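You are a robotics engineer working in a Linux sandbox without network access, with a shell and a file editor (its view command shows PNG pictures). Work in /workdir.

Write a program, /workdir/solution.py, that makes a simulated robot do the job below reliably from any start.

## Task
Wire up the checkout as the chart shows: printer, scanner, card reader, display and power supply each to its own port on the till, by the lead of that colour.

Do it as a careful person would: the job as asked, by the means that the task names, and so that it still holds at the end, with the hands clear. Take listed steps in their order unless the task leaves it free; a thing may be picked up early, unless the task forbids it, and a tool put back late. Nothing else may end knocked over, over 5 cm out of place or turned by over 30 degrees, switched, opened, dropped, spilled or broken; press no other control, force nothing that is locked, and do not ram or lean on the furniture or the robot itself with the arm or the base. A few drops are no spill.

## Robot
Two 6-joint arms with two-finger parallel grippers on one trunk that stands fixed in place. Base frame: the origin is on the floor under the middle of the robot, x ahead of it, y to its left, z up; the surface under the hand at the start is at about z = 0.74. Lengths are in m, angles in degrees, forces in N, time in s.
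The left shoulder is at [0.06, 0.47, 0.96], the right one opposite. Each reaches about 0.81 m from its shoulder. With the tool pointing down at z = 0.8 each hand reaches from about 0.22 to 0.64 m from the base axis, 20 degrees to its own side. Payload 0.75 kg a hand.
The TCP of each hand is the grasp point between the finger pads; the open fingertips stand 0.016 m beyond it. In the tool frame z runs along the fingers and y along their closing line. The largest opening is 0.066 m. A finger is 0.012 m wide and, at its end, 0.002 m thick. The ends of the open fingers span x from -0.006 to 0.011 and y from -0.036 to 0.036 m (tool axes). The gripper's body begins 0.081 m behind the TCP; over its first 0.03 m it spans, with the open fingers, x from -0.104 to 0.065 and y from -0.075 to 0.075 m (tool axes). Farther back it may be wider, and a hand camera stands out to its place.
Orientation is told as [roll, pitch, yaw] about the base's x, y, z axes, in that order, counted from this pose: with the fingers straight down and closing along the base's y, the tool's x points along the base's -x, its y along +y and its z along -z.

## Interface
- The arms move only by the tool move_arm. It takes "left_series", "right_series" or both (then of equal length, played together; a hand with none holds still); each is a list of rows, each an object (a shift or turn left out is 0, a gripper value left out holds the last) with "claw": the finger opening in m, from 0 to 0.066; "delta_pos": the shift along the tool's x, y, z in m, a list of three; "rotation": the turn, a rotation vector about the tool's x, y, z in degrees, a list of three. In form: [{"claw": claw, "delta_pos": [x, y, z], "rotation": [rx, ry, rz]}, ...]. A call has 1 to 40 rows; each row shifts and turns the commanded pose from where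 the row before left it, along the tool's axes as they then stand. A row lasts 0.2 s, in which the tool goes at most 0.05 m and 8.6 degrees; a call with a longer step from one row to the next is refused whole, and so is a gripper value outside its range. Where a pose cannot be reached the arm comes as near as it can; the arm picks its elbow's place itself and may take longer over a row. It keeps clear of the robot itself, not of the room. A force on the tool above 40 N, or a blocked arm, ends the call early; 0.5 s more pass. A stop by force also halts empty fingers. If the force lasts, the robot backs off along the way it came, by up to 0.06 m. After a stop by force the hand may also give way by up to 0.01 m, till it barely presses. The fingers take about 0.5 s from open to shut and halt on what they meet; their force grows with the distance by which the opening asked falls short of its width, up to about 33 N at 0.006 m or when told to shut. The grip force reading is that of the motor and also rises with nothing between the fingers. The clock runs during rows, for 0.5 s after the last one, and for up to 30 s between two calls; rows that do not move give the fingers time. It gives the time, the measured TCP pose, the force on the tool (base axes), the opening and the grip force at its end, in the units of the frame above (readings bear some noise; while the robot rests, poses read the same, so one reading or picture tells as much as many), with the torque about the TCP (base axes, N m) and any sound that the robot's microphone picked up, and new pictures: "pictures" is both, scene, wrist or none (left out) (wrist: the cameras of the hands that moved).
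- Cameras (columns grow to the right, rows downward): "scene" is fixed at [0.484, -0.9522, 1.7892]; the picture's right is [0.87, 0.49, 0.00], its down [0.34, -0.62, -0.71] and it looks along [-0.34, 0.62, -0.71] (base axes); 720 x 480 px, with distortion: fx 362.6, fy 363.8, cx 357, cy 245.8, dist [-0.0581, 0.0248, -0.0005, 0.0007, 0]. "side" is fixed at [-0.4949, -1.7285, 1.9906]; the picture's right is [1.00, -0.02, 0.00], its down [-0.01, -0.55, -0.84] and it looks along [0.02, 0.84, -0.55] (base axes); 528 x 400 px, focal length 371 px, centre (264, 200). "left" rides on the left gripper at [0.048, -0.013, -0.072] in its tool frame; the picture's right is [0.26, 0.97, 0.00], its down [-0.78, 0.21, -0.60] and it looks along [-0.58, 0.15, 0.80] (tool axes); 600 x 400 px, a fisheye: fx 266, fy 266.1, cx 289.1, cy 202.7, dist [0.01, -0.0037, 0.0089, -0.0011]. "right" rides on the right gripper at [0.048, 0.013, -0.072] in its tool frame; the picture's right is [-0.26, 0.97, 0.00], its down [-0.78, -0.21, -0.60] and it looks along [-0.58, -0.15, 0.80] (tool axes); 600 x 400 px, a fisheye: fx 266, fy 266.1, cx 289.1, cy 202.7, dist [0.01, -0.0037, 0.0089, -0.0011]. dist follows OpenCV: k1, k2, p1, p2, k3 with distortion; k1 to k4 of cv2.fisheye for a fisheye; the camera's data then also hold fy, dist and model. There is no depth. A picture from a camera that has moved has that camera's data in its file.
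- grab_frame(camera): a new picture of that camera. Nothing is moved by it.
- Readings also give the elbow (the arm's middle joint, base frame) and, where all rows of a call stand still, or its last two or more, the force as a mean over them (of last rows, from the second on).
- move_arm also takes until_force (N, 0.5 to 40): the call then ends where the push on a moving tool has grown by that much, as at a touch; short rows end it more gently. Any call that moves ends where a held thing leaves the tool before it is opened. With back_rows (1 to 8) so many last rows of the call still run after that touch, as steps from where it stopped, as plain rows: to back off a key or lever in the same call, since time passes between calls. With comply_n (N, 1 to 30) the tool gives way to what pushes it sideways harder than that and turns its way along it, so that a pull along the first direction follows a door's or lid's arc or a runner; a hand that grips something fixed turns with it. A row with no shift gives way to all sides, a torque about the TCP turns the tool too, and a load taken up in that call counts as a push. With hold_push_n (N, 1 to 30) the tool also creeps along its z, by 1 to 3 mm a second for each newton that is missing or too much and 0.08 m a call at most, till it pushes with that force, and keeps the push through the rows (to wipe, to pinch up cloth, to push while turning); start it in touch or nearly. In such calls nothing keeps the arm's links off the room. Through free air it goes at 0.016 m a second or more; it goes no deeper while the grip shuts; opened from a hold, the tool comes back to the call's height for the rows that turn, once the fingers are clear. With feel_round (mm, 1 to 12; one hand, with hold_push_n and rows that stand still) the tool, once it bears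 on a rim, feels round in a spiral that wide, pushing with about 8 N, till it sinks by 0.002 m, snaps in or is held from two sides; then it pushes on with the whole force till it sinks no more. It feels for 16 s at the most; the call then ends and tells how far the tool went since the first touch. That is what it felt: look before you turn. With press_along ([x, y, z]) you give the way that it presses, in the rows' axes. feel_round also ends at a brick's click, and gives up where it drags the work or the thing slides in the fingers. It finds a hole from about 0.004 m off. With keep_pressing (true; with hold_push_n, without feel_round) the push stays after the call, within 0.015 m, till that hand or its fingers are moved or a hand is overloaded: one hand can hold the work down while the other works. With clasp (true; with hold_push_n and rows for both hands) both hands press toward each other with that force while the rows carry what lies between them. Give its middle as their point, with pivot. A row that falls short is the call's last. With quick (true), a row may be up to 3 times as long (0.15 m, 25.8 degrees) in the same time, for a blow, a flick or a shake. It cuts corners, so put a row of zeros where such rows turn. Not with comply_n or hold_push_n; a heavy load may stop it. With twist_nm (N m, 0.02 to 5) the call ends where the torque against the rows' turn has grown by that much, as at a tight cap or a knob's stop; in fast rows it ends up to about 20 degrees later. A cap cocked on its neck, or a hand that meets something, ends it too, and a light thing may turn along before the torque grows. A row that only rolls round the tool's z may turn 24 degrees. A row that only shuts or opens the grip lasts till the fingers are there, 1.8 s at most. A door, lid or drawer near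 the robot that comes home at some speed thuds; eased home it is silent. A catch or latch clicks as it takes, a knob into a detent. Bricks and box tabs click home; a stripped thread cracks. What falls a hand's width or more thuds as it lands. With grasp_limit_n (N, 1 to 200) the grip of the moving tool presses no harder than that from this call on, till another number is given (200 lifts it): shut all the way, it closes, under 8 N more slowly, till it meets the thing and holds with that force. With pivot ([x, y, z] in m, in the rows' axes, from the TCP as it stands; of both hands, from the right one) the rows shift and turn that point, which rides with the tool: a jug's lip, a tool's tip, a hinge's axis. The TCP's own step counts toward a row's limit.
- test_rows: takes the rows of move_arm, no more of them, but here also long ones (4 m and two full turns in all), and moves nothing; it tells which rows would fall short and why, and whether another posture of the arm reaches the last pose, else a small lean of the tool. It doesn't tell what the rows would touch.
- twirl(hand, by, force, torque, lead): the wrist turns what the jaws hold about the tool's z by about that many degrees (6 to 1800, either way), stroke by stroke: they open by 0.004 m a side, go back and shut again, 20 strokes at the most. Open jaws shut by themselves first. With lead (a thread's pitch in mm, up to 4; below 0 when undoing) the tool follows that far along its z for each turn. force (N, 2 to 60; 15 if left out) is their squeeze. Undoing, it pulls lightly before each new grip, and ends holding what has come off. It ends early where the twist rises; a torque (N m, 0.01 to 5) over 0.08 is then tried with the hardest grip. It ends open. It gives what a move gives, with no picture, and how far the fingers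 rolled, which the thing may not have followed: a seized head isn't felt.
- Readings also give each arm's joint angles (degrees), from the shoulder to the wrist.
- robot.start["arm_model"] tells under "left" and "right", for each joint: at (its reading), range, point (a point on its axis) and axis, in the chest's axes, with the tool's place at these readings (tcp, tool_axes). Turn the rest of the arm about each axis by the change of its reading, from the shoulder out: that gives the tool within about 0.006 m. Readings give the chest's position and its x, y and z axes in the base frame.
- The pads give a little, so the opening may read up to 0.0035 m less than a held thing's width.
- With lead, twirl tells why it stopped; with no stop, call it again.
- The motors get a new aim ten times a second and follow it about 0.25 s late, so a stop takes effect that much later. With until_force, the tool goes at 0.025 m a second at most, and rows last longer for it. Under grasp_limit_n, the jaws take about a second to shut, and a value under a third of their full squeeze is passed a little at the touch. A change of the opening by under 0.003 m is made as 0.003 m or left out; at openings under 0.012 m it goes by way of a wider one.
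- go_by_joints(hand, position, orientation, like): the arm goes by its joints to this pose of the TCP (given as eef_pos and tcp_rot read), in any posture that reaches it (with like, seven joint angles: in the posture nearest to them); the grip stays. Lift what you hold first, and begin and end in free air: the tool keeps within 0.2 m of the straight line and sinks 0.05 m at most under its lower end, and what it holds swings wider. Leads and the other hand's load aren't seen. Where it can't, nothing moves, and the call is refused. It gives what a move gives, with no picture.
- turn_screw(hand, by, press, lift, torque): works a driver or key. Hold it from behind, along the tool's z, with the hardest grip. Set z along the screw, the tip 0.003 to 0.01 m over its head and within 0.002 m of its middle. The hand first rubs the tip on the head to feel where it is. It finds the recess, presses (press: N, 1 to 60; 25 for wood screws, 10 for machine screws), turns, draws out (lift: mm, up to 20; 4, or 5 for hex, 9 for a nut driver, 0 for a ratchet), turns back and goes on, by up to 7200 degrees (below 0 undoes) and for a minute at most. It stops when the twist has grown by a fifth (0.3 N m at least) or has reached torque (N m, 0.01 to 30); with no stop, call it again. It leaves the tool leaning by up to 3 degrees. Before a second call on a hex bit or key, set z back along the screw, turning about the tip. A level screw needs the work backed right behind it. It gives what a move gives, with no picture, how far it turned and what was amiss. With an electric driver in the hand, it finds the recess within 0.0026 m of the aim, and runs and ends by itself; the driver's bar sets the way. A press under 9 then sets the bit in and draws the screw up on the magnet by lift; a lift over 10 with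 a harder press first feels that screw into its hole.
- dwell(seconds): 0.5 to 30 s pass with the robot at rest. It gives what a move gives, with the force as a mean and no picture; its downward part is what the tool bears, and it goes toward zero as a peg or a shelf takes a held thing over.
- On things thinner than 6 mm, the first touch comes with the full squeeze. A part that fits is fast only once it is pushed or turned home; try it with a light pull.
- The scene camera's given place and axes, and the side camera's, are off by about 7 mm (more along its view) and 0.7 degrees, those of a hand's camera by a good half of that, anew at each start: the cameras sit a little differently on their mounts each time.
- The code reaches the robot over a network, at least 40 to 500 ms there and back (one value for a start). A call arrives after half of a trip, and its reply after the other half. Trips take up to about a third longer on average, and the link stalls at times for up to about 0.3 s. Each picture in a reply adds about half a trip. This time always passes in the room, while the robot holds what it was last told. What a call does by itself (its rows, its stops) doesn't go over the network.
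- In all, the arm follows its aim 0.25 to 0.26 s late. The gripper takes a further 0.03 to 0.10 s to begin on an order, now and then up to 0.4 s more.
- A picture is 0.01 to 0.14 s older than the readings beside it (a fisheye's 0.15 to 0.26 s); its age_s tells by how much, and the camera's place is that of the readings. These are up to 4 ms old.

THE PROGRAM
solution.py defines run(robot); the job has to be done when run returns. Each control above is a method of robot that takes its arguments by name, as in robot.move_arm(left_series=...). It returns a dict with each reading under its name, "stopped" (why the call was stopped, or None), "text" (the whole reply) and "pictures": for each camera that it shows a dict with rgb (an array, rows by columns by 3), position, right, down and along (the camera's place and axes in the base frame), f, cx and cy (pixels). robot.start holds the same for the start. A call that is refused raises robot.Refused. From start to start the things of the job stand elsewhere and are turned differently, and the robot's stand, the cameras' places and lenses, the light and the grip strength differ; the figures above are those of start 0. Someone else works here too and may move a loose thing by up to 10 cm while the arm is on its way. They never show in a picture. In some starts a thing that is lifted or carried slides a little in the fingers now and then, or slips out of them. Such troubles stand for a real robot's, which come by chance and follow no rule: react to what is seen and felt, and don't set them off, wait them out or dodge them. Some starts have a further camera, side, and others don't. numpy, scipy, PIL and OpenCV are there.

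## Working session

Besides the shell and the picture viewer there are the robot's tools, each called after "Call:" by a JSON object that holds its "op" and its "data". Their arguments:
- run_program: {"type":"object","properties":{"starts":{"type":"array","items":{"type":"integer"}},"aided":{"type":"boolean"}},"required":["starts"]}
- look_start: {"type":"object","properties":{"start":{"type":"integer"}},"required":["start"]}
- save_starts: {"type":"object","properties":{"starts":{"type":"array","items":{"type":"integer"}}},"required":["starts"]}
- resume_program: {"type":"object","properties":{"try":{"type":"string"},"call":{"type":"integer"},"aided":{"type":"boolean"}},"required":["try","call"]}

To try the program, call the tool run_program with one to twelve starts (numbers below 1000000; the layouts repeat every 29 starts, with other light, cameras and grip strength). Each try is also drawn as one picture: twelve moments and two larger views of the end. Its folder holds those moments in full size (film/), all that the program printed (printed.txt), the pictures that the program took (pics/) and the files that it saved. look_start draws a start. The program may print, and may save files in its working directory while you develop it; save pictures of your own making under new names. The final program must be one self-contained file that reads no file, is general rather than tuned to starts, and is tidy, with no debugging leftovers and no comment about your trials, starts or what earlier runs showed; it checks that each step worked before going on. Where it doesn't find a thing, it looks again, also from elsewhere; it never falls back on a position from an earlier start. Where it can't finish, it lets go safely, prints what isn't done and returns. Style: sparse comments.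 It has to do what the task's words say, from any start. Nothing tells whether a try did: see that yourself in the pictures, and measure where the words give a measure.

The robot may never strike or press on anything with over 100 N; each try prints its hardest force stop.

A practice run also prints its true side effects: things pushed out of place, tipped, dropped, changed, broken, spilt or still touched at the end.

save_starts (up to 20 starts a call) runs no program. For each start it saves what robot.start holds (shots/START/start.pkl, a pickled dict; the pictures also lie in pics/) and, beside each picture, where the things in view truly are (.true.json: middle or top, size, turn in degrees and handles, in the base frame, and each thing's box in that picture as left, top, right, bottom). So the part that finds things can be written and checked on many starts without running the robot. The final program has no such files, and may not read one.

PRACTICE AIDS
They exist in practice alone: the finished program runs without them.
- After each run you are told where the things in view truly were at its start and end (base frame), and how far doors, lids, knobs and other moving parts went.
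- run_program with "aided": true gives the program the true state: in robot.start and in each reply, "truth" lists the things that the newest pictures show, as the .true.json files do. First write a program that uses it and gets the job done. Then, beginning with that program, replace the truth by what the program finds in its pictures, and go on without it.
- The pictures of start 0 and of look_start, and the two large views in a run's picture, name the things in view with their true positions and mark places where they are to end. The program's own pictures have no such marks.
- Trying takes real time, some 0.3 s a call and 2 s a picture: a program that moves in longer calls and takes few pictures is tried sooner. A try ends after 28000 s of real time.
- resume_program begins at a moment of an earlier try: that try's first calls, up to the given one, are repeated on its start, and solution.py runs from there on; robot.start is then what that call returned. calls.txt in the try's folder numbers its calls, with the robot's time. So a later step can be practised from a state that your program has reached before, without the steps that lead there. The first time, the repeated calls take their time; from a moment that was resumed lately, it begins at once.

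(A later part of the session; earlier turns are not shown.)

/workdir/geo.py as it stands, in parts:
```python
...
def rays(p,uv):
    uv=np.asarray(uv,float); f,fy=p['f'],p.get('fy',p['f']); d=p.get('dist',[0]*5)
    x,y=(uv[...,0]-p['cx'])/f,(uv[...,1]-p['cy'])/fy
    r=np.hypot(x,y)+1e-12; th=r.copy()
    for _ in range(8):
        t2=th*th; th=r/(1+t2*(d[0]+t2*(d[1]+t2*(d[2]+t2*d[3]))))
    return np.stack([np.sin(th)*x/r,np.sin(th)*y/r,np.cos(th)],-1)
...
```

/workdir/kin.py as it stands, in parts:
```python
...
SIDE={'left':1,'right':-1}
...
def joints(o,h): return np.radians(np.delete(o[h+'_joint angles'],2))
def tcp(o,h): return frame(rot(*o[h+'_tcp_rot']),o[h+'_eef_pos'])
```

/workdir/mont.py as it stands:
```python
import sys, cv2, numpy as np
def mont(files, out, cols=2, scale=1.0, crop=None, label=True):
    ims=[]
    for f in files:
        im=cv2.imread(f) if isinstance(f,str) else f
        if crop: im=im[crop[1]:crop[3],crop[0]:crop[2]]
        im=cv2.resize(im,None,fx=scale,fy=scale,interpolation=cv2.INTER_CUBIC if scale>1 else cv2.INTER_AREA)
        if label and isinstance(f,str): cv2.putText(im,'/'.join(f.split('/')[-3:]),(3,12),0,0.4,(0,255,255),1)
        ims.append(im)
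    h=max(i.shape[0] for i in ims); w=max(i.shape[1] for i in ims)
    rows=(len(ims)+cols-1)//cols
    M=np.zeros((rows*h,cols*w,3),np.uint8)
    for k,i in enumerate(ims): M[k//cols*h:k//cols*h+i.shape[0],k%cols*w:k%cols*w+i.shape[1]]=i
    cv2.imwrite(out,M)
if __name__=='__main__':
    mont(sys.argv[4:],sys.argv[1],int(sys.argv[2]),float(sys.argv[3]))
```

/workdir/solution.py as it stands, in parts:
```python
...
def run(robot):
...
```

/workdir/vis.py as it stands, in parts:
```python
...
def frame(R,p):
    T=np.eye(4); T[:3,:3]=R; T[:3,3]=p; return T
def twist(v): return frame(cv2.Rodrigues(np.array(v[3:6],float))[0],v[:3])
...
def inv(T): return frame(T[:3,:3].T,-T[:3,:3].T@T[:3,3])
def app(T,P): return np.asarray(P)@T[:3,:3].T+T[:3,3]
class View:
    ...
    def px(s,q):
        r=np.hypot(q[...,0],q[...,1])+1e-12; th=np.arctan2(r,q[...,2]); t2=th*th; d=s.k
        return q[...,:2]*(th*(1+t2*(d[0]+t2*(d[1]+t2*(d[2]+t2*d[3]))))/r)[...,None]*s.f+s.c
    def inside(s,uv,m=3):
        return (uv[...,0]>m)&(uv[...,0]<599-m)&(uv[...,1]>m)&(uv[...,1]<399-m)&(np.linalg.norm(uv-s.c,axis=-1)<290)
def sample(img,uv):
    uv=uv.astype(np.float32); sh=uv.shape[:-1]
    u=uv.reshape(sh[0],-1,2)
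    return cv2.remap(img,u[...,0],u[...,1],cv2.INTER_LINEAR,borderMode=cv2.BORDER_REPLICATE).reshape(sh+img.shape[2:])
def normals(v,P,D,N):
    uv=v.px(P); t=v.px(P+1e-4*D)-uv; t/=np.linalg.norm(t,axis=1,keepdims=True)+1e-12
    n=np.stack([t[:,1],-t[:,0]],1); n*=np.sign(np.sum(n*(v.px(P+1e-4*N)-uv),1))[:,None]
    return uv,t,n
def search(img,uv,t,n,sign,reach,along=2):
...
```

View /workdir/v/a.png

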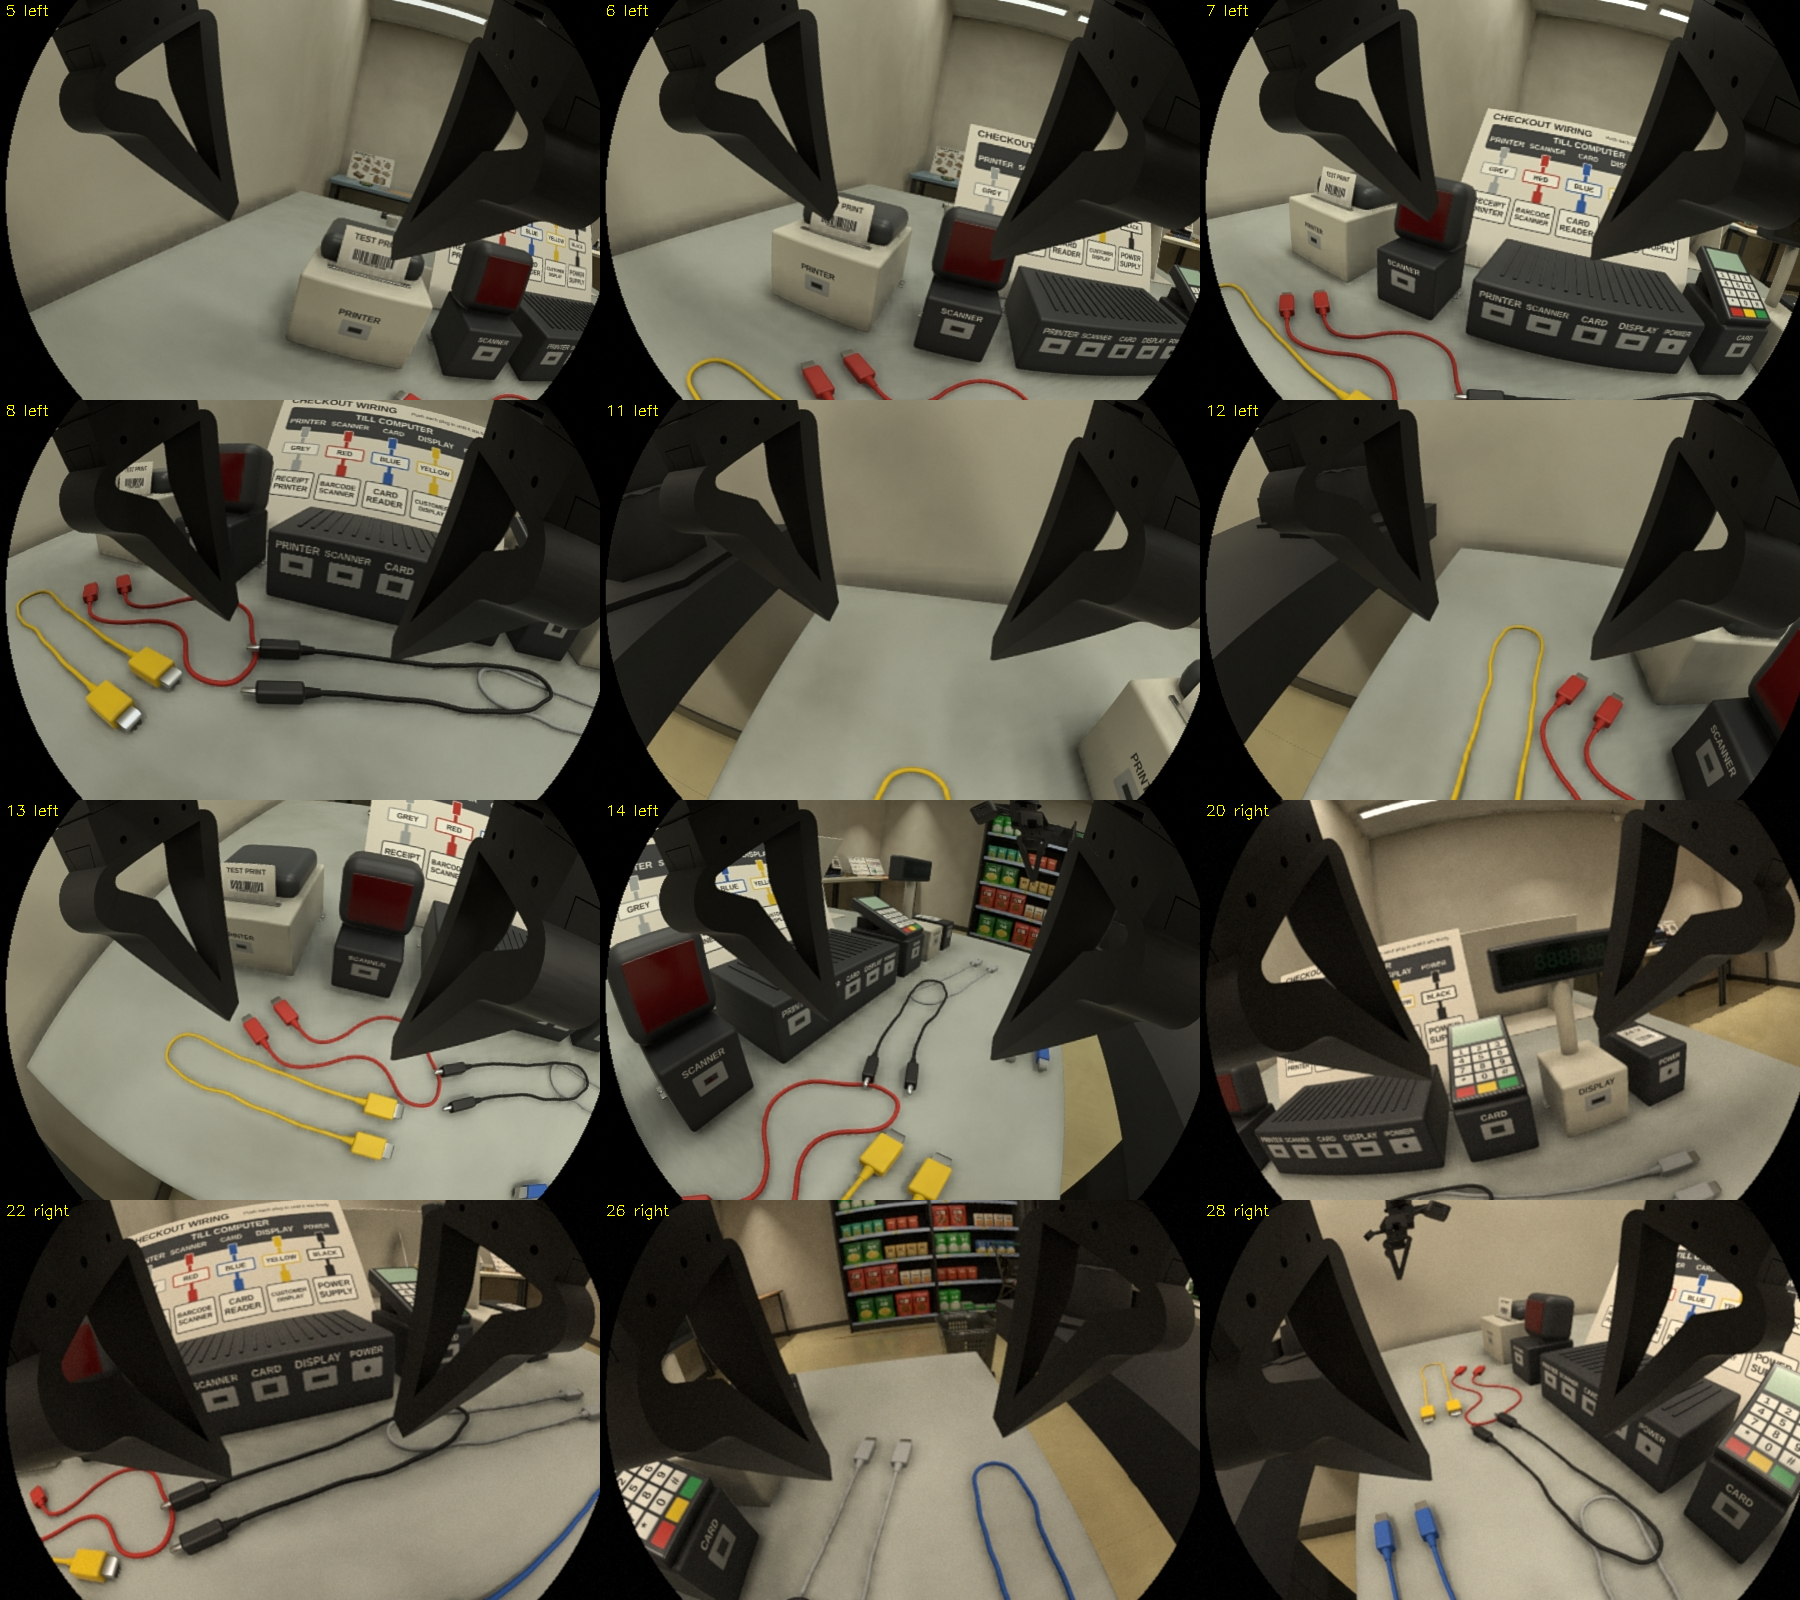

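```bash
cd /workdir; cat > cal_finger.py <<'E'
from kin import *
from scipy.optimize import least_squares
np.set_printoptions(precision=2,suppress=True,linewidth=200)
def nominal(h):
    s=-SIDE[h]
    M=np.array([[-0.2567*s,0.9665,0],[-0.7760,-0.2062*s,-0.596],[-0.5761,-0.1529*s,0.803]]).T
    U,_,V=np.linalg.svd(M); return frame(U@V,[0.0482,0.0129*s,-0.0728])
data=[]
for st in range(29,41):
    L=pickle.load(open(f'runs/005_start{st}/log.pkl','rb'))
    for h,ii in (('left',(1,4)),('right',(2,18))):
        data.append((st,h,[(View(L[i][2]['pictures'][h]),L[i][2][h+'_opening']) for i in ii]))
shape=np.array([0.5,0,17, 9.8,0,17.5, -21,5.7, 9.8,1.0, 24,22])
def pts(sh,w):
    sh=sh/1000
    A=sh[0:3];B=sh[3:6];C=np.r_[sh[6:8],-0.054];B2=np.r_[sh[8:10],0.0175];D=np.r_[sh[10:12],-0.03]
    P=[];T=[];N=[]
    for s in (1,-1):
        for a,b,lo,hi,n,out in ((A,C,0.03,0.9,24,(-1,-1,0)),(A,B,0.2,0.8,5,(0,-1,1)),(B2,D,0.04,0.6,16,(1,1,1))):
            m=np.array([1,s,1]); u=np.linspace(lo,hi,n)[:,None]
            P.append((a+(b-a)*u+[0,w/2,0])*m); T.append(np.tile((b-a)/np.linalg.norm(b-a)*m,(n,1))); N.append(np.tile(np.array(out)*m,(n,1)))
    return np.vstack(P),np.vstack(T),np.vstack(N)
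X=np.zeros((len(data),6)); SC=np.array([1e-3]*3+[np.pi/180]*3)
def cam(h,x): return inv(nominal(h)@twist(x*SC))
def meas(k,reach):
    st,h,vs=data[k]; out=[]
    for v,w in vs:
        P,D,N=pts(shape,w); T=cam(h,X[k]); uv,t,n=normals(v,app(T,P),D@T[:3,:3].T,N@T[:3,:3].T)
        d,g,_=search(v.gray,uv,t,n,np.ones(len(uv)),reach)
        ok=(g>8)&v.inside(uv)
        if w<0.03: ok[:29]=False
        out.append((uv+d[:,None]*n,n,ok))
    return out
def res(k,sh,x,m,bleed=0):
    st,h,vs=data[k]
    return np.concatenate([(np.sum((v.px(app(cam(h,x),pts(sh,w)[0]))-uv)*n,1)-bleed)[ok] for (v,w),(uv,n,ok) in zip(vs,m)])
SP=np.array([2.5,2.5,3,.3,.3,.3])
for it,reach in enumerate((30,20,12,8,5,4,3,3,3)):
    M=[meas(k,reach) for k in range(len(data))]; fs=max(reach/10,0.3)
    for k in range(len(data)):
        X[k]=least_squares(lambda x:np.r_[res(k,shape,x,M[k])/fs,x/SP],X[k],loss='cauchy').x
    if it>=1:
        n=len(shape)
        def f(z):
            Z=z[n:].reshape(-1,6)
            return np.concatenate([res(k,z[:n],Z[k],M[k])/fs for k in range(len(data))]+[(Z/SP).ravel(),(z[:n]-shape)/3])
        from scipy.sparse import lil_matrix
        ls=[len(res(k,shape,X[k],M[k])) for k in range(len(data))]; S=lil_matrix((sum(ls)+X.size+n,n+X.size)); r=0
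        for k,l in enumerate(ls): S[r:r+l,:n]=1; S[r:r+l,n+6*k:n+6*k+6]=1; r+=l
        for j in range(X.size): S[r+j,n+j]=1
        for j in range(n): S[r+X.size+j,j]=1
        from scipy.optimize._numdiff import approx_derivative
        z=np.r_[shape,X.ravel()]
        for _ in range(3):
            r0=f(z); J=approx_derivative(f,z,method='2-point',abs_step=1e-4,sparsity=S).toarray(); w=1/(1+r0**2); w[sum(ls):]=1
            z=z-np.linalg.solve(J.T@(J*w[:,None]),J.T@(w*r0))
        shape=z[:n]; X=z[n:].reshape(-1,6)
    print(reach,shape,np.median(np.abs(np.concatenate([res(k,shape,X[k],M[k]) for k in range(len(data))]))))
for k in range(len(data)): print(data[k][:2],X[k],np.median(np.abs(res(k,shape,X[k],M[k]))).round(2),len(res(k,shape,X[k],M[k])))
print(X.mean(0),X.std(0))
pickle.dump({d[:2]:inv(cam(d[1],x)) for d,x in zip(data,X)},open('mounts.pkl','wb'))
from mont import mont
ims=[]
for k in (0,1):
  for v,w in data[k][2]:
    im=cv2.resize(v.rgb[...,::-1],None,fx=1.5,fy=1.5)
    for u in v.px(app(cam(data[k][1],X[k]),pts(shape,w)[0])): cv2.circle(im,tuple(np.round((u+.5)*1.5-.5).astype(int).tolist()),1,(0,255,0),-1)
    ims.append(im[::-1,::-1])
mont(ims,'v/a.png',2,1)
E
time python3 cal_finger.py
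```

```text
30 [  0.5   0.   17.    9.8   0.   17.5 -21.    5.7   9.8   1.   24.   22. ] 0.6769678457255632
20 [ -0.45  -0.01  15.53  10.58   0.06  15.54 -25.37   6.77   8.85   1.22  18.15  21.98] 0.14259724559118636
12 [ -0.69  -0.06  15.32  10.69   0.07  15.53 -26.04   6.94   8.62   1.04  18.05  21.71] 0.10068383622956112
8 [ -0.7   -0.07  15.29  10.73   0.07  15.51 -26.1    6.97   8.59   1.01  18.01  21.74] 0.08540332366607656
5 [ -0.68  -0.08  15.25  10.8    0.07  15.5  -26.11   6.97   8.59   0.99  18.01  21.75] 0.08285561207323822
4 [ -0.67  -0.08  15.22  10.84   0.07  15.48 -26.1    6.97   8.6    0.98  18.01  21.75] 0.08142569325030943
3 [ -0.66  -0.09  15.19  10.93   0.07  15.47 -26.1    6.98   8.6    0.96  18.01  21.75] 0.07807917644074322
3 [ -0.66  -0.09  15.2   11.     0.08  15.48 -26.1    6.98   8.6    0.96  18.01  21.75] 0.080401446040738
3 [ -0.65  -0.09  15.2   11.02   0.08  15.47 -26.1    6.98   8.6    0.96  18.01  21.75] 0.07880914680357423
(29, 'left') [ 3.24 -1.64 10.13 -0.24  0.04  0.2 ] 0.09 133
(29, 'right') [ 0.35 -2.22 -0.93  0.29  0.27  0.04] 0.08 144
(30, 'left') [-1.67  4.42 -4.61 -0.52  0.39  0.07] 0.08 145
(30, 'right') [-3.67  1.52  2.22 -0.19 -0.25  0.27] 0.08 144
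(31, 'left') [2.01 2.21 6.97 0.18 0.31 0.05] 0.1 138
(31, 'right') [ 3.14  3.46  3.62 -0.31  0.04 -0.51] 0.06 145
(32, 'left') [ 0.68 -3.23  8.24  0.1   0.09  0.1 ] 0.1 136
(32, 'right') [-2.27  0.24  0.73 -0.16 -0.3  -0.12] 0.09 151
(33, 'left') [-0.95 -1.28  0.98  0.28  0.34 -0.27] 0.1 146
(33, 'right') [-0.91 -0.84  0.75 -0.56 -0.15 -0.27] 0.07 142
(34, 'left') [ 0.14 -2.87 -5.87 -0.12  0.42  0.05] 0.07 139
(34, 'right') [ 2.32  3.39  2.23  0.23 -0.3  -0.17] 0.06 145
(35, 'left') [ 3.17 -4.6   0.8  -0.    0.3  -0.42] 0.08 143
(35, 'right') [ 0.69 -1.44 -8.7   0.21  0.18 -0.12] 0.09 144
(36, 'left') [ 1.37  3.09  1.35 -0.29  0.4   0.38] 0.09 139
(36, 'right') [ 0.08 -1.62 -1.58  0.43 -0.15 -0.22] 0.08 144
(37, 'left') [ 0.55  2.51 -1.13  0.03  0.38 -0.22] 0.07 141
(37, 'right') [ 2.95 -0.4  -1.7   0.   -0.17  0.13] 0.07 145
(38, 'left') [-2.6   0.3   4.19 -0.25  0.17  0.18] 0.08 149
(38, 'right') [-2.   -1.5  -5.12  0.1  -0.07  0.02] 0.07 151
(39, 'left') [-1.39 -2.03  3.09  0.03 -0.01 -0.24] 0.09 149
(39, 'right') [1.68 3.15 0.89 0.07 0.09 0.05] 0.07 144
(40, 'left') [ -2.01  -0.09 -10.36   0.01   0.07  -0.11] 0.08 142
(40, 'right') [ 3.96 -1.29 -7.1  -0.28 -0.36 -0.05] 0.07 142
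[ 0.37 -0.03 -0.04 -0.04  0.07 -0.05] [2.11 2.41 4.99 0.25 0.24 0.21]
real	0m13.652s
user	0m15.643s
sys	0m0.194s
```

View /workdir/v/a.png

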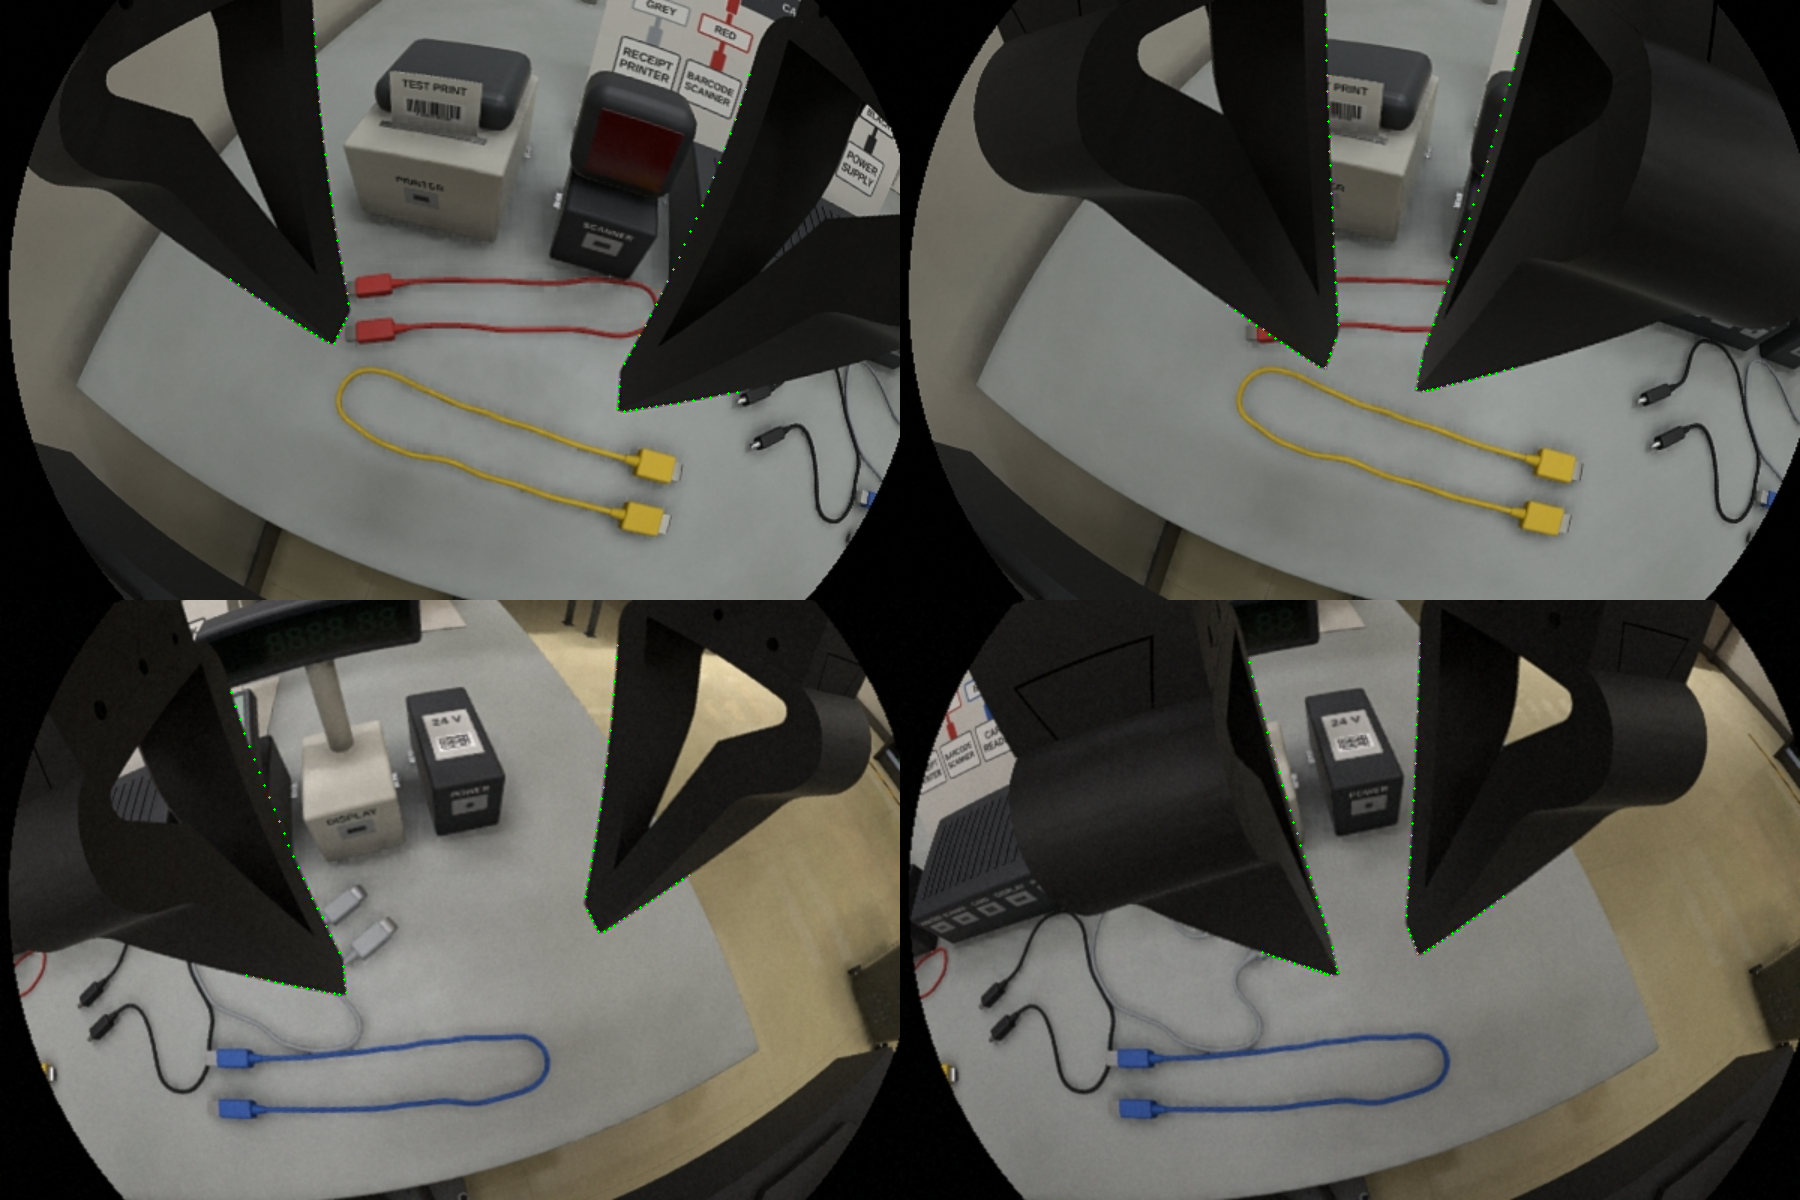

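```bash
cd /workdir; cat > cal_mask.py <<'E'
from kin import *
from scipy.spatial import ConvexHull
from scipy.optimize import minimize
from geo import rays
np.set_printoptions(precision=1,suppress=True,linewidth=200)
M=pickle.load(open('mounts.pkl','rb'))
data=[]
U=np.stack(np.meshgrid(np.arange(2,600,5),np.arange(2,400,5)),-1).reshape(-1,2)
for st in (29,30,34,35,40):
    L=pickle.load(open(f'runs/005_start{st}/log.pkl','rb'))
    for h,ii in (('left',(1,4,11)),('right',(2,18,25))):
        for i in ii:
            v=View(L[i][2]['pictures'][h]); g=v.gray[U[:,1],U[:,0]]; ok=v.inside(U)
            thr=0.4*np.percentile(g[ok],80)
            data.append((v,M[st,h],L[i][2][h+'_opening'],(rays(v.p,U)@M[st,h][:3,:3].T)[ok],(g<thr)[ok]))
def parts(z):
    blade=[(-0.65,0,15.3),(9,0,15.3),(8.6,1.5,16),(-0.65,1.5,15.3),(-26.1,7,-54),(18,21.8,-30),(18,z[0],-30),(z[1],z[2],-54),(z[3],7,-54)]
    a=np.linspace(0,2*np.pi,10,endpoint=False)
    kn=[(z[4]+z[6]*np.cos(t),y,z[5]+z[6]*np.sin(t)) for t in a for y in z[7:9]]
    base=[(x,y,zz) for x in z[9:11] for y in z[11:13] for zz in (z[13],-90)]
    return [np.array(p)/1000 for p in (blade,kn,base)]
def mask(z,T,w,d):
    m=np.zeros(len(d),bool)
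    for p in parts(z):
        E=ConvexHull(p).equations
        for s in (1,-1):
            o=T[:3,3]*[1,s,1]-[0,w/2,0]; dn=(d*[1,s,1])@E[:,:3].T; t=-(E[:,:3]@o+E[:,3])/np.where(np.abs(dn)<1e-9,1e-9,dn)
            m|=np.maximum(np.where(dn<0,t,0).max(1),0)<np.where(dn>0,t,9).min(1)
    return m
def cost(z):
    c=0
    for v,T,w,d,dark in data:
        m=mask(z,T,w,d); c+=(m&~dark).sum()*0.6+(~m&dark).sum()
    return c
z=np.array([5,-24,27,15, 18,-42,11,6,27, -24,18,8,28,-50.])
best=cost(z)
for step in (4,2,2,1,1):
    for j in range(len(z)):
        for s in (1,-1):
            while True:
                y=z.copy(); y[j]+=s*step; c=cost(y)
                if c<best-5: best,z=c,y
                else: break
    print(step,best,z,flush=True)
from mont import mont
ims=[]
F=np.stack(np.meshgrid(np.arange(600),np.arange(400)),-1).reshape(-1,2)
for k in (0,1,4,13,16,25):
    v,T,w,_,_=data[k]; m=mask(z,T,w,rays(v.p,F)@T[:3,:3].T).reshape(400,600).astype(np.uint8)
    im=v.rgb[...,::-1].copy(); im[cv2.morphologyEx(m,cv2.MORPH_GRADIENT,np.ones((2,2)))>0]=(0,255,0); ims.append(im[::-1,::-1])
mont(ims,'v/a.png',3,1)
E
time python3 cal_mask.py
```

```text
4 27138.80000000001 [  5. -24.  27.  15.  14. -46.  15.  22.  31. -24.  18.   8.  28. -50.]
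2 26449.6 [  5. -24.  27.  15.  12. -48.  15.  10.  33. -24.  18.   8.  28. -50.]
2 26367.40000000001 [  5. -24.  27.  15.  12. -50.  15.  10.  33. -24.  18.   8.  28. -50.]
1 26349.800000000007 [  5. -24.  27.  15.  12. -50.  15.  10.  33. -24.  19.   8.  28. -50.]
1 26349.800000000007 [  5. -24.  27.  15.  12. -50.  15.  10.  33. -24.  19.   8.  28. -50.]
real	1m1.164s
user	1m58.153s
sys	0m0.850s
```

View /workdir/v/a.png

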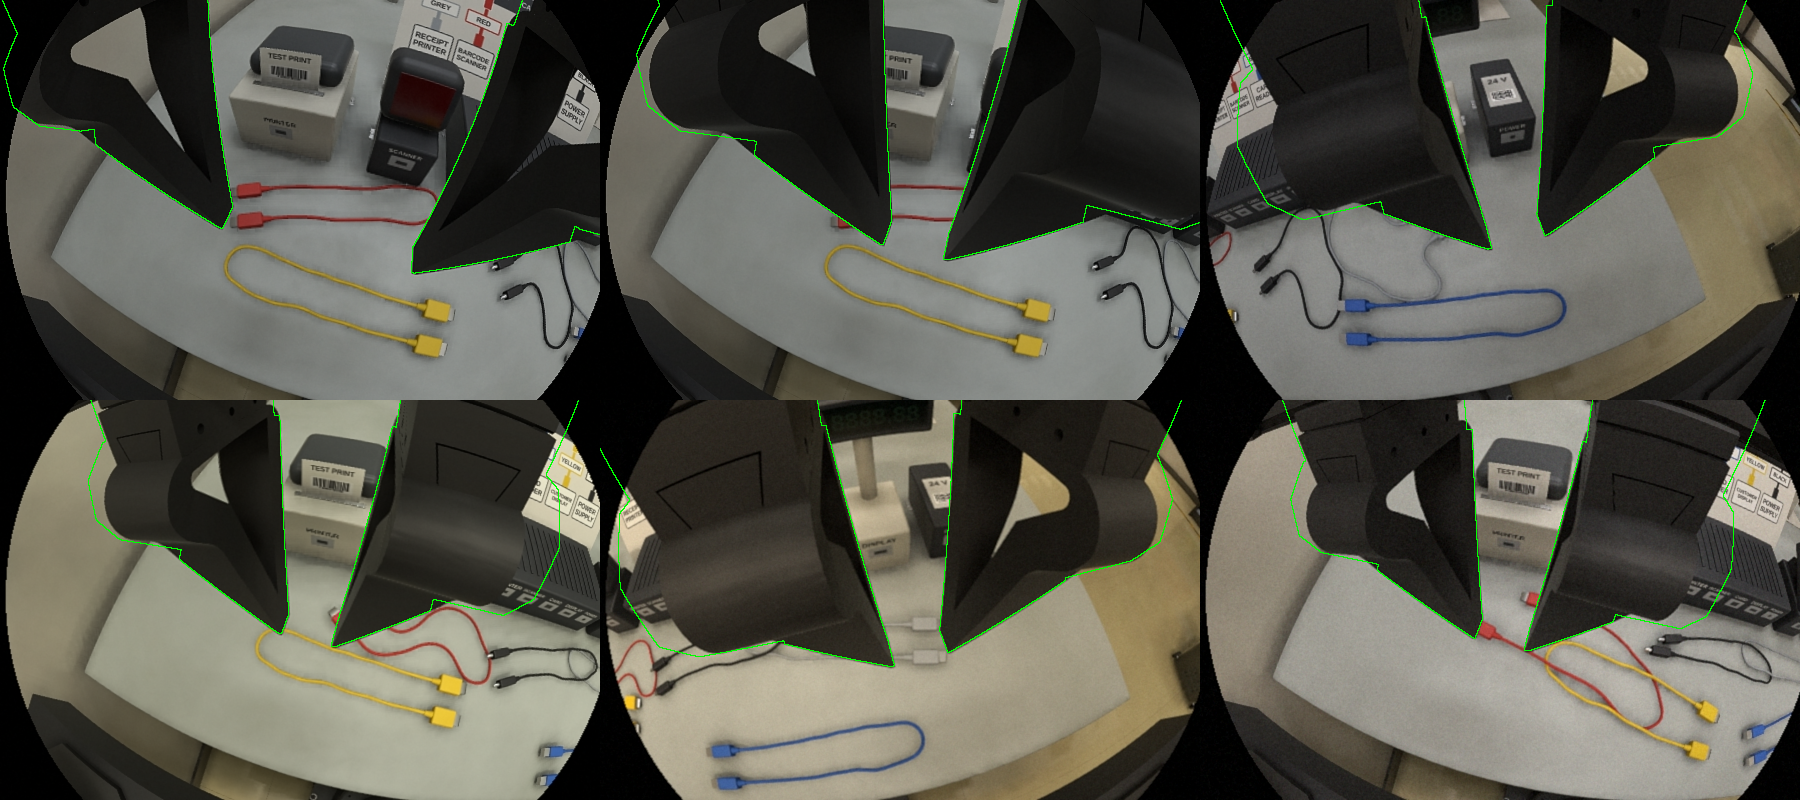

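```bash
cd /workdir; cat > row.py <<'E'
from kin import *
from scipy.spatial import ConvexHull
from scipy.optimize import least_squares
from itertools import combinations
BLADE=[(-0.65,0,15.3),(9,0,15.3),(8.6,1.5,16),(-0.65,1.5,15.3),(-26.1,7,-54),(18,21.8,-30),(18,5,-30),(-24,27,-54),(15,7,-54)]
KNUCKLE=[(x,y,z) for y in (8,29) for x,z in ((18,-32),(25,-39),(27,-50),(19,-90),(-24,-90),(-24,-52))]
HULLS=[ConvexHull(np.array(p)/1000).equations for p in (BLADE,KNUCKLE)]
def hits(E,o,d,margin=0):
    dn=d@E[:,:3].T; t=-(E[:,:3]@o+E[:,3]-margin)/np.where(np.abs(dn)<1e-12,1e-12,dn)
    return np.maximum(np.where(dn<0,t,0).max(-1),0)<np.minimum(np.where(dn>0,t,9).min(-1),1)
def hidden(mount,w,Pc,margin=0.0008):
    d=Pc@mount[:3,:3].T; m=np.zeros(Pc.shape[:-1],bool)
    for E in HULLS:
        for s in (1,-1): m|=hits(E,mount[:3,3]*[1,s,1]-[0,w/2,0],d*[1,s,1],margin)
    return m
def unpx(v,uv):
    xy=(uv-v.c)/v.f; r=np.linalg.norm(xy,axis=-1,keepdims=True)+1e-12; th=r; d=v.k
    for _ in range(6):
        t2=th*th; th=r/(1+t2*(d[0]+t2*(d[1]+t2*(d[2]+t2*d[3]))))
    return np.concatenate([np.sin(th)*xy/r,np.cos(th)],-1)
SY=np.array([0.335,0.19,0.09,0.045,0,-0.045,-0.09,-0.184,-0.289,-0.384]); SZ=0.038
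def plate_peaks(v,T,x0=0.49):
    res=0.001; y0=T[1,3]+0.3
    Y,Z=np.meshgrid(y0-np.arange(600)*res,0.86-np.arange(170)*res)
    P=np.stack([np.full_like(Y,x0),Y,Z],-1); Pc=app(inv(T),P); uv=v.px(Pc)
    im=np.log(sample(v.gray,uv)+8); ok=v.inside(uv)&~hidden(v.mount,v.w,Pc)
    best=np.full(im.shape,-1.,np.float32)
    for s in (0.75,0.85,0.95,1.07,1.2,1.35):
        a,b=int(21*s),int(15*s); y,z=np.meshgrid(np.arange(-a,a+1)/s,np.arange(-b,b+1)/s)
        t=((np.abs(y)<15)&(np.abs(z)<10)).astype(np.float32)-0.7*((np.abs(y)<5.5)&(np.abs(z)<2.8))
        c=cv2.matchTemplate(cv2.copyMakeBorder(im,b,b,a,a,cv2.BORDER_REPLICATE),cv2.GaussianBlur(t.astype(np.float32),(0,0),1),cv2.TM_CCOEFF_NORMED)
        best=np.maximum(best,c)
    best[cv2.erode(ok.astype(np.uint8),np.ones((15,25)))==0]=-1
    i,j=np.nonzero((best==cv2.dilate(best,np.ones((15,25))))&(best>0.5))
    k=np.argsort(-best[i,j])[:14]
    return P[i[k],j[k],1:],uv[i[k],j[k]],best[i[k],j[k]]
def lock(v,T):
    yz,uv,sc=plate_peaks(v,T); best=(0,None); dark=[1,2,3,4,5,6,7,9]
    for tri in combinations(np.argsort(-yz[:,0]),3):
        y,z=yz[list(tri)].T; ln=np.polyfit(y,z,1)
        if abs(ln[0])>0.2 or np.abs(np.polyval(ln,y)-z).max()>0.002 or np.abs(np.diff(y)).max()>0.075: continue
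        for a in (2,3,4):
            pairs=dict(zip(range(a,a+3),tri))
            for grow in (1,2,3):
                ks=list(pairs); s=SY[ks]; q=yz[[pairs[k] for k in ks]]
                A=np.vstack([np.c_[s,np.ones(len(s)),-s*(q[:,0]-T[1,3])],[0,0,0.0015]]); h=np.linalg.lstsq(A,np.r_[q[:,0]-T[1,3],0],rcond=None)[0]
                py=(h[0]*SY+h[1])/(1+h[2]*SY)+T[1,3]; pz=np.polyval(np.polyfit(q[:,0],q[:,1],1),py)
                for k in dark:
                    gap=np.abs(s-SY[k]).min(); d=np.hypot(yz[:,0]-py[k],(yz[:,1]-pz[k])*1.5)
                    if k not in pairs and gap<0.05*grow+0.01 and d.min()<0.003+0.1*gap: pairs[k]=d.argmin()
            score=sc[list(pairs.values())].sum()
            if score>best[0]: best=(score,pairs)
    if best[1] is None or len(best[1])<5: return None
    ks=list(best[1]); U=uv[[best[1][k] for k in ks]]; P=np.c_[np.zeros(len(ks)),SY[ks],np.full(len(ks),SZ)]
    def cam(x): return frame(Rot.from_rotvec(x[3:]).as_matrix()@T[:3,:3],x[:3])
    x0=np.r_[T[:3,3]-[0.49,yz[best[1][ks[0]],0]-SY[ks[0]],0.74],0,0,0]
    r=least_squares(lambda x:np.r_[(v.px(app(inv(cam(x)),P))-U).ravel(),(x-x0)/[.05,.1,.008,.07,.06,.08]],x0)
    return cam(r.x),ks,np.abs(r.fun[:-6]).max()
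def load(run,mounts=None):
    L=pickle.load(open(run+'/log.pkl','rb')); st=int(run.split('start')[-1]); out=[]
    M=pickle.load(open('mounts.pkl','rb'))
    for i,(n,k,o) in enumerate(L):
        for h in SIDE:
            if h in o['pictures'] and h+'_opening' in o:
                v=View(o['pictures'][h]); v.h=h; v.i=i; v.o=o; v.w=o[h+'_opening']; v.mount=M[st,h]; v.tool=tcp(o,h); v.q=joints(o,h); out.append(v)
    return out
if __name__=='__main__':
    np.set_printoptions(precision=1,suppress=True,linewidth=200)
    for st in range(29,41):
        for v in load(f'runs/005_start{st}'):
            if v.i in (7,21):
                T=v.tool@v.mount; r=lock(v,T)
                if r is None: print(st,v.i,None); continue
                print(st,v.i,r[1],round(r[2],1),(T[:3,3]-r[0][:3,3])*1000,np.degrees(Rot.from_matrix(r[0][:3,:3]@T[:3,:3].T).as_rotvec()))
E
time python3 row.py
```

```text
29 7 [4, 5, 6, 3, 2, 7, 1] 1.3 [501.8  40.8 742.3] [-4.5  1.7 -1. ]
29 21 [3, 4, 5, 2, 6, 7] 0.5 [491.4  43.2 741.8] [ 0.7  1.2 -0.3]
30 7 [2, 3, 4, 5, 1, 6, 7] 0.8 [490.2  28.  744.4] [-1.2  3.   0.6]
30 21 [2, 3, 4, 5, 6, 7] 0.3 [494.2  41.  741.2] [ 3.2  0.8 -2.5]
31 7 [4, 5, 6, 3, 2, 7, 1] 0.8 [483.5  30.1 742.1] [0.7 1.2 0.6]
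31 21 [2, 3, 4, 5, 1, 6, 7] 1.3 [500.7  27.8 738.9] [ 0.9 -0.6  1.3]
32 7 [2, 3, 4, 5, 1, 6, 7] 1.1 [493.9  91.3 739.5] [-1.1 -0.3 -1.9]
32 21 [2, 3, 4, 5, 6, 7] 0.3 [483.8  97.9 741.6] [-1.5  1.  -0.8]
33 7 [3, 4, 5, 2, 6, 1, 7] 1.2 [488.6  30.  742.2] [ 1.   1.5 -1.3]
33 21 [2, 3, 4, 5, 6, 7] 0.6 [501.1  55.  748.6] [ 4.9  6.2 -4.8]
34 7 [2, 3, 4, 5, 1, 6, 7] 1.2 [484.8 -19.9 743.3] [-0.8  2.1  0.1]
34 21 [2, 3, 4, 5, 1, 6, 7] 1.0 [497.  -16.6 740.7] [-0.   0.6  0.8]
35 7 [4, 5, 6, 3, 2, 7, 1] 1.0 [485.  -12.3 739.1] [ 0.2 -0.6 -1.4]
35 21 [2, 3, 4, 5, 1, 6, 7] 1.3 [498.2 -16.9 741.1] [-0.5  0.9  1.6]
36 7 [3, 4, 5, 2, 6, 1, 7] 1.3 [481.9  24.1 742. ] [ 2.8  1.2 -1.6]
36 21 [2, 3, 4, 5, 1, 6, 7] 0.8 [493.7  31.6 738.9] [-0.9 -0.7  1.8]
37 7 [2, 3, 4, 5, 1, 6, 7] 1.0 [496.8  47.  737.3] [-1.5 -1.8 -3.9]
37 21 [2, 3, 4, 5, 1, 6, 7] 1.2 [487.9  37.6 739. ] [-6.  -0.7  4.5]
38 7 [3, 4, 5, 2, 6, 1, 7] 0.9 [494.2  82.  742.6] [ 0.6  1.7 -2.3]
38 21 [2, 3, 4, 5, 1, 6, 7] 0.5 [495.9  83.3 738.2] [-3.5 -1.2  5.3]
39 7 [3, 4, 5, 2, 6, 1, 7] 1.0 [497.9  35.6 744.3] [-4.9  3.   1.9]
39 21 [4, 5, 6, 3, 2, 7] 0.2 [488.3  47.  741.6] [ 1.8  1.  -2.5]
40 7 [2, 3, 4, 5, 1, 6, 7] 0.8 [496.8 -16.1 742.8] [-1.4  2.1 -2.5]
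40 21 [2, 3, 4, 5, 1, 6, 7] 0.7 [500.9 -26.4 740.5] [ 3.9  0.5 -1.1]/workdir/row.py:40: RankWarning: Polyfit may be poorly conditioned
  y,z=yz[list(tri)].T; ln=np.polyfit(y,z,1)

real	0m6.835s
user	0m6.190s
sys	0m0.770s
```

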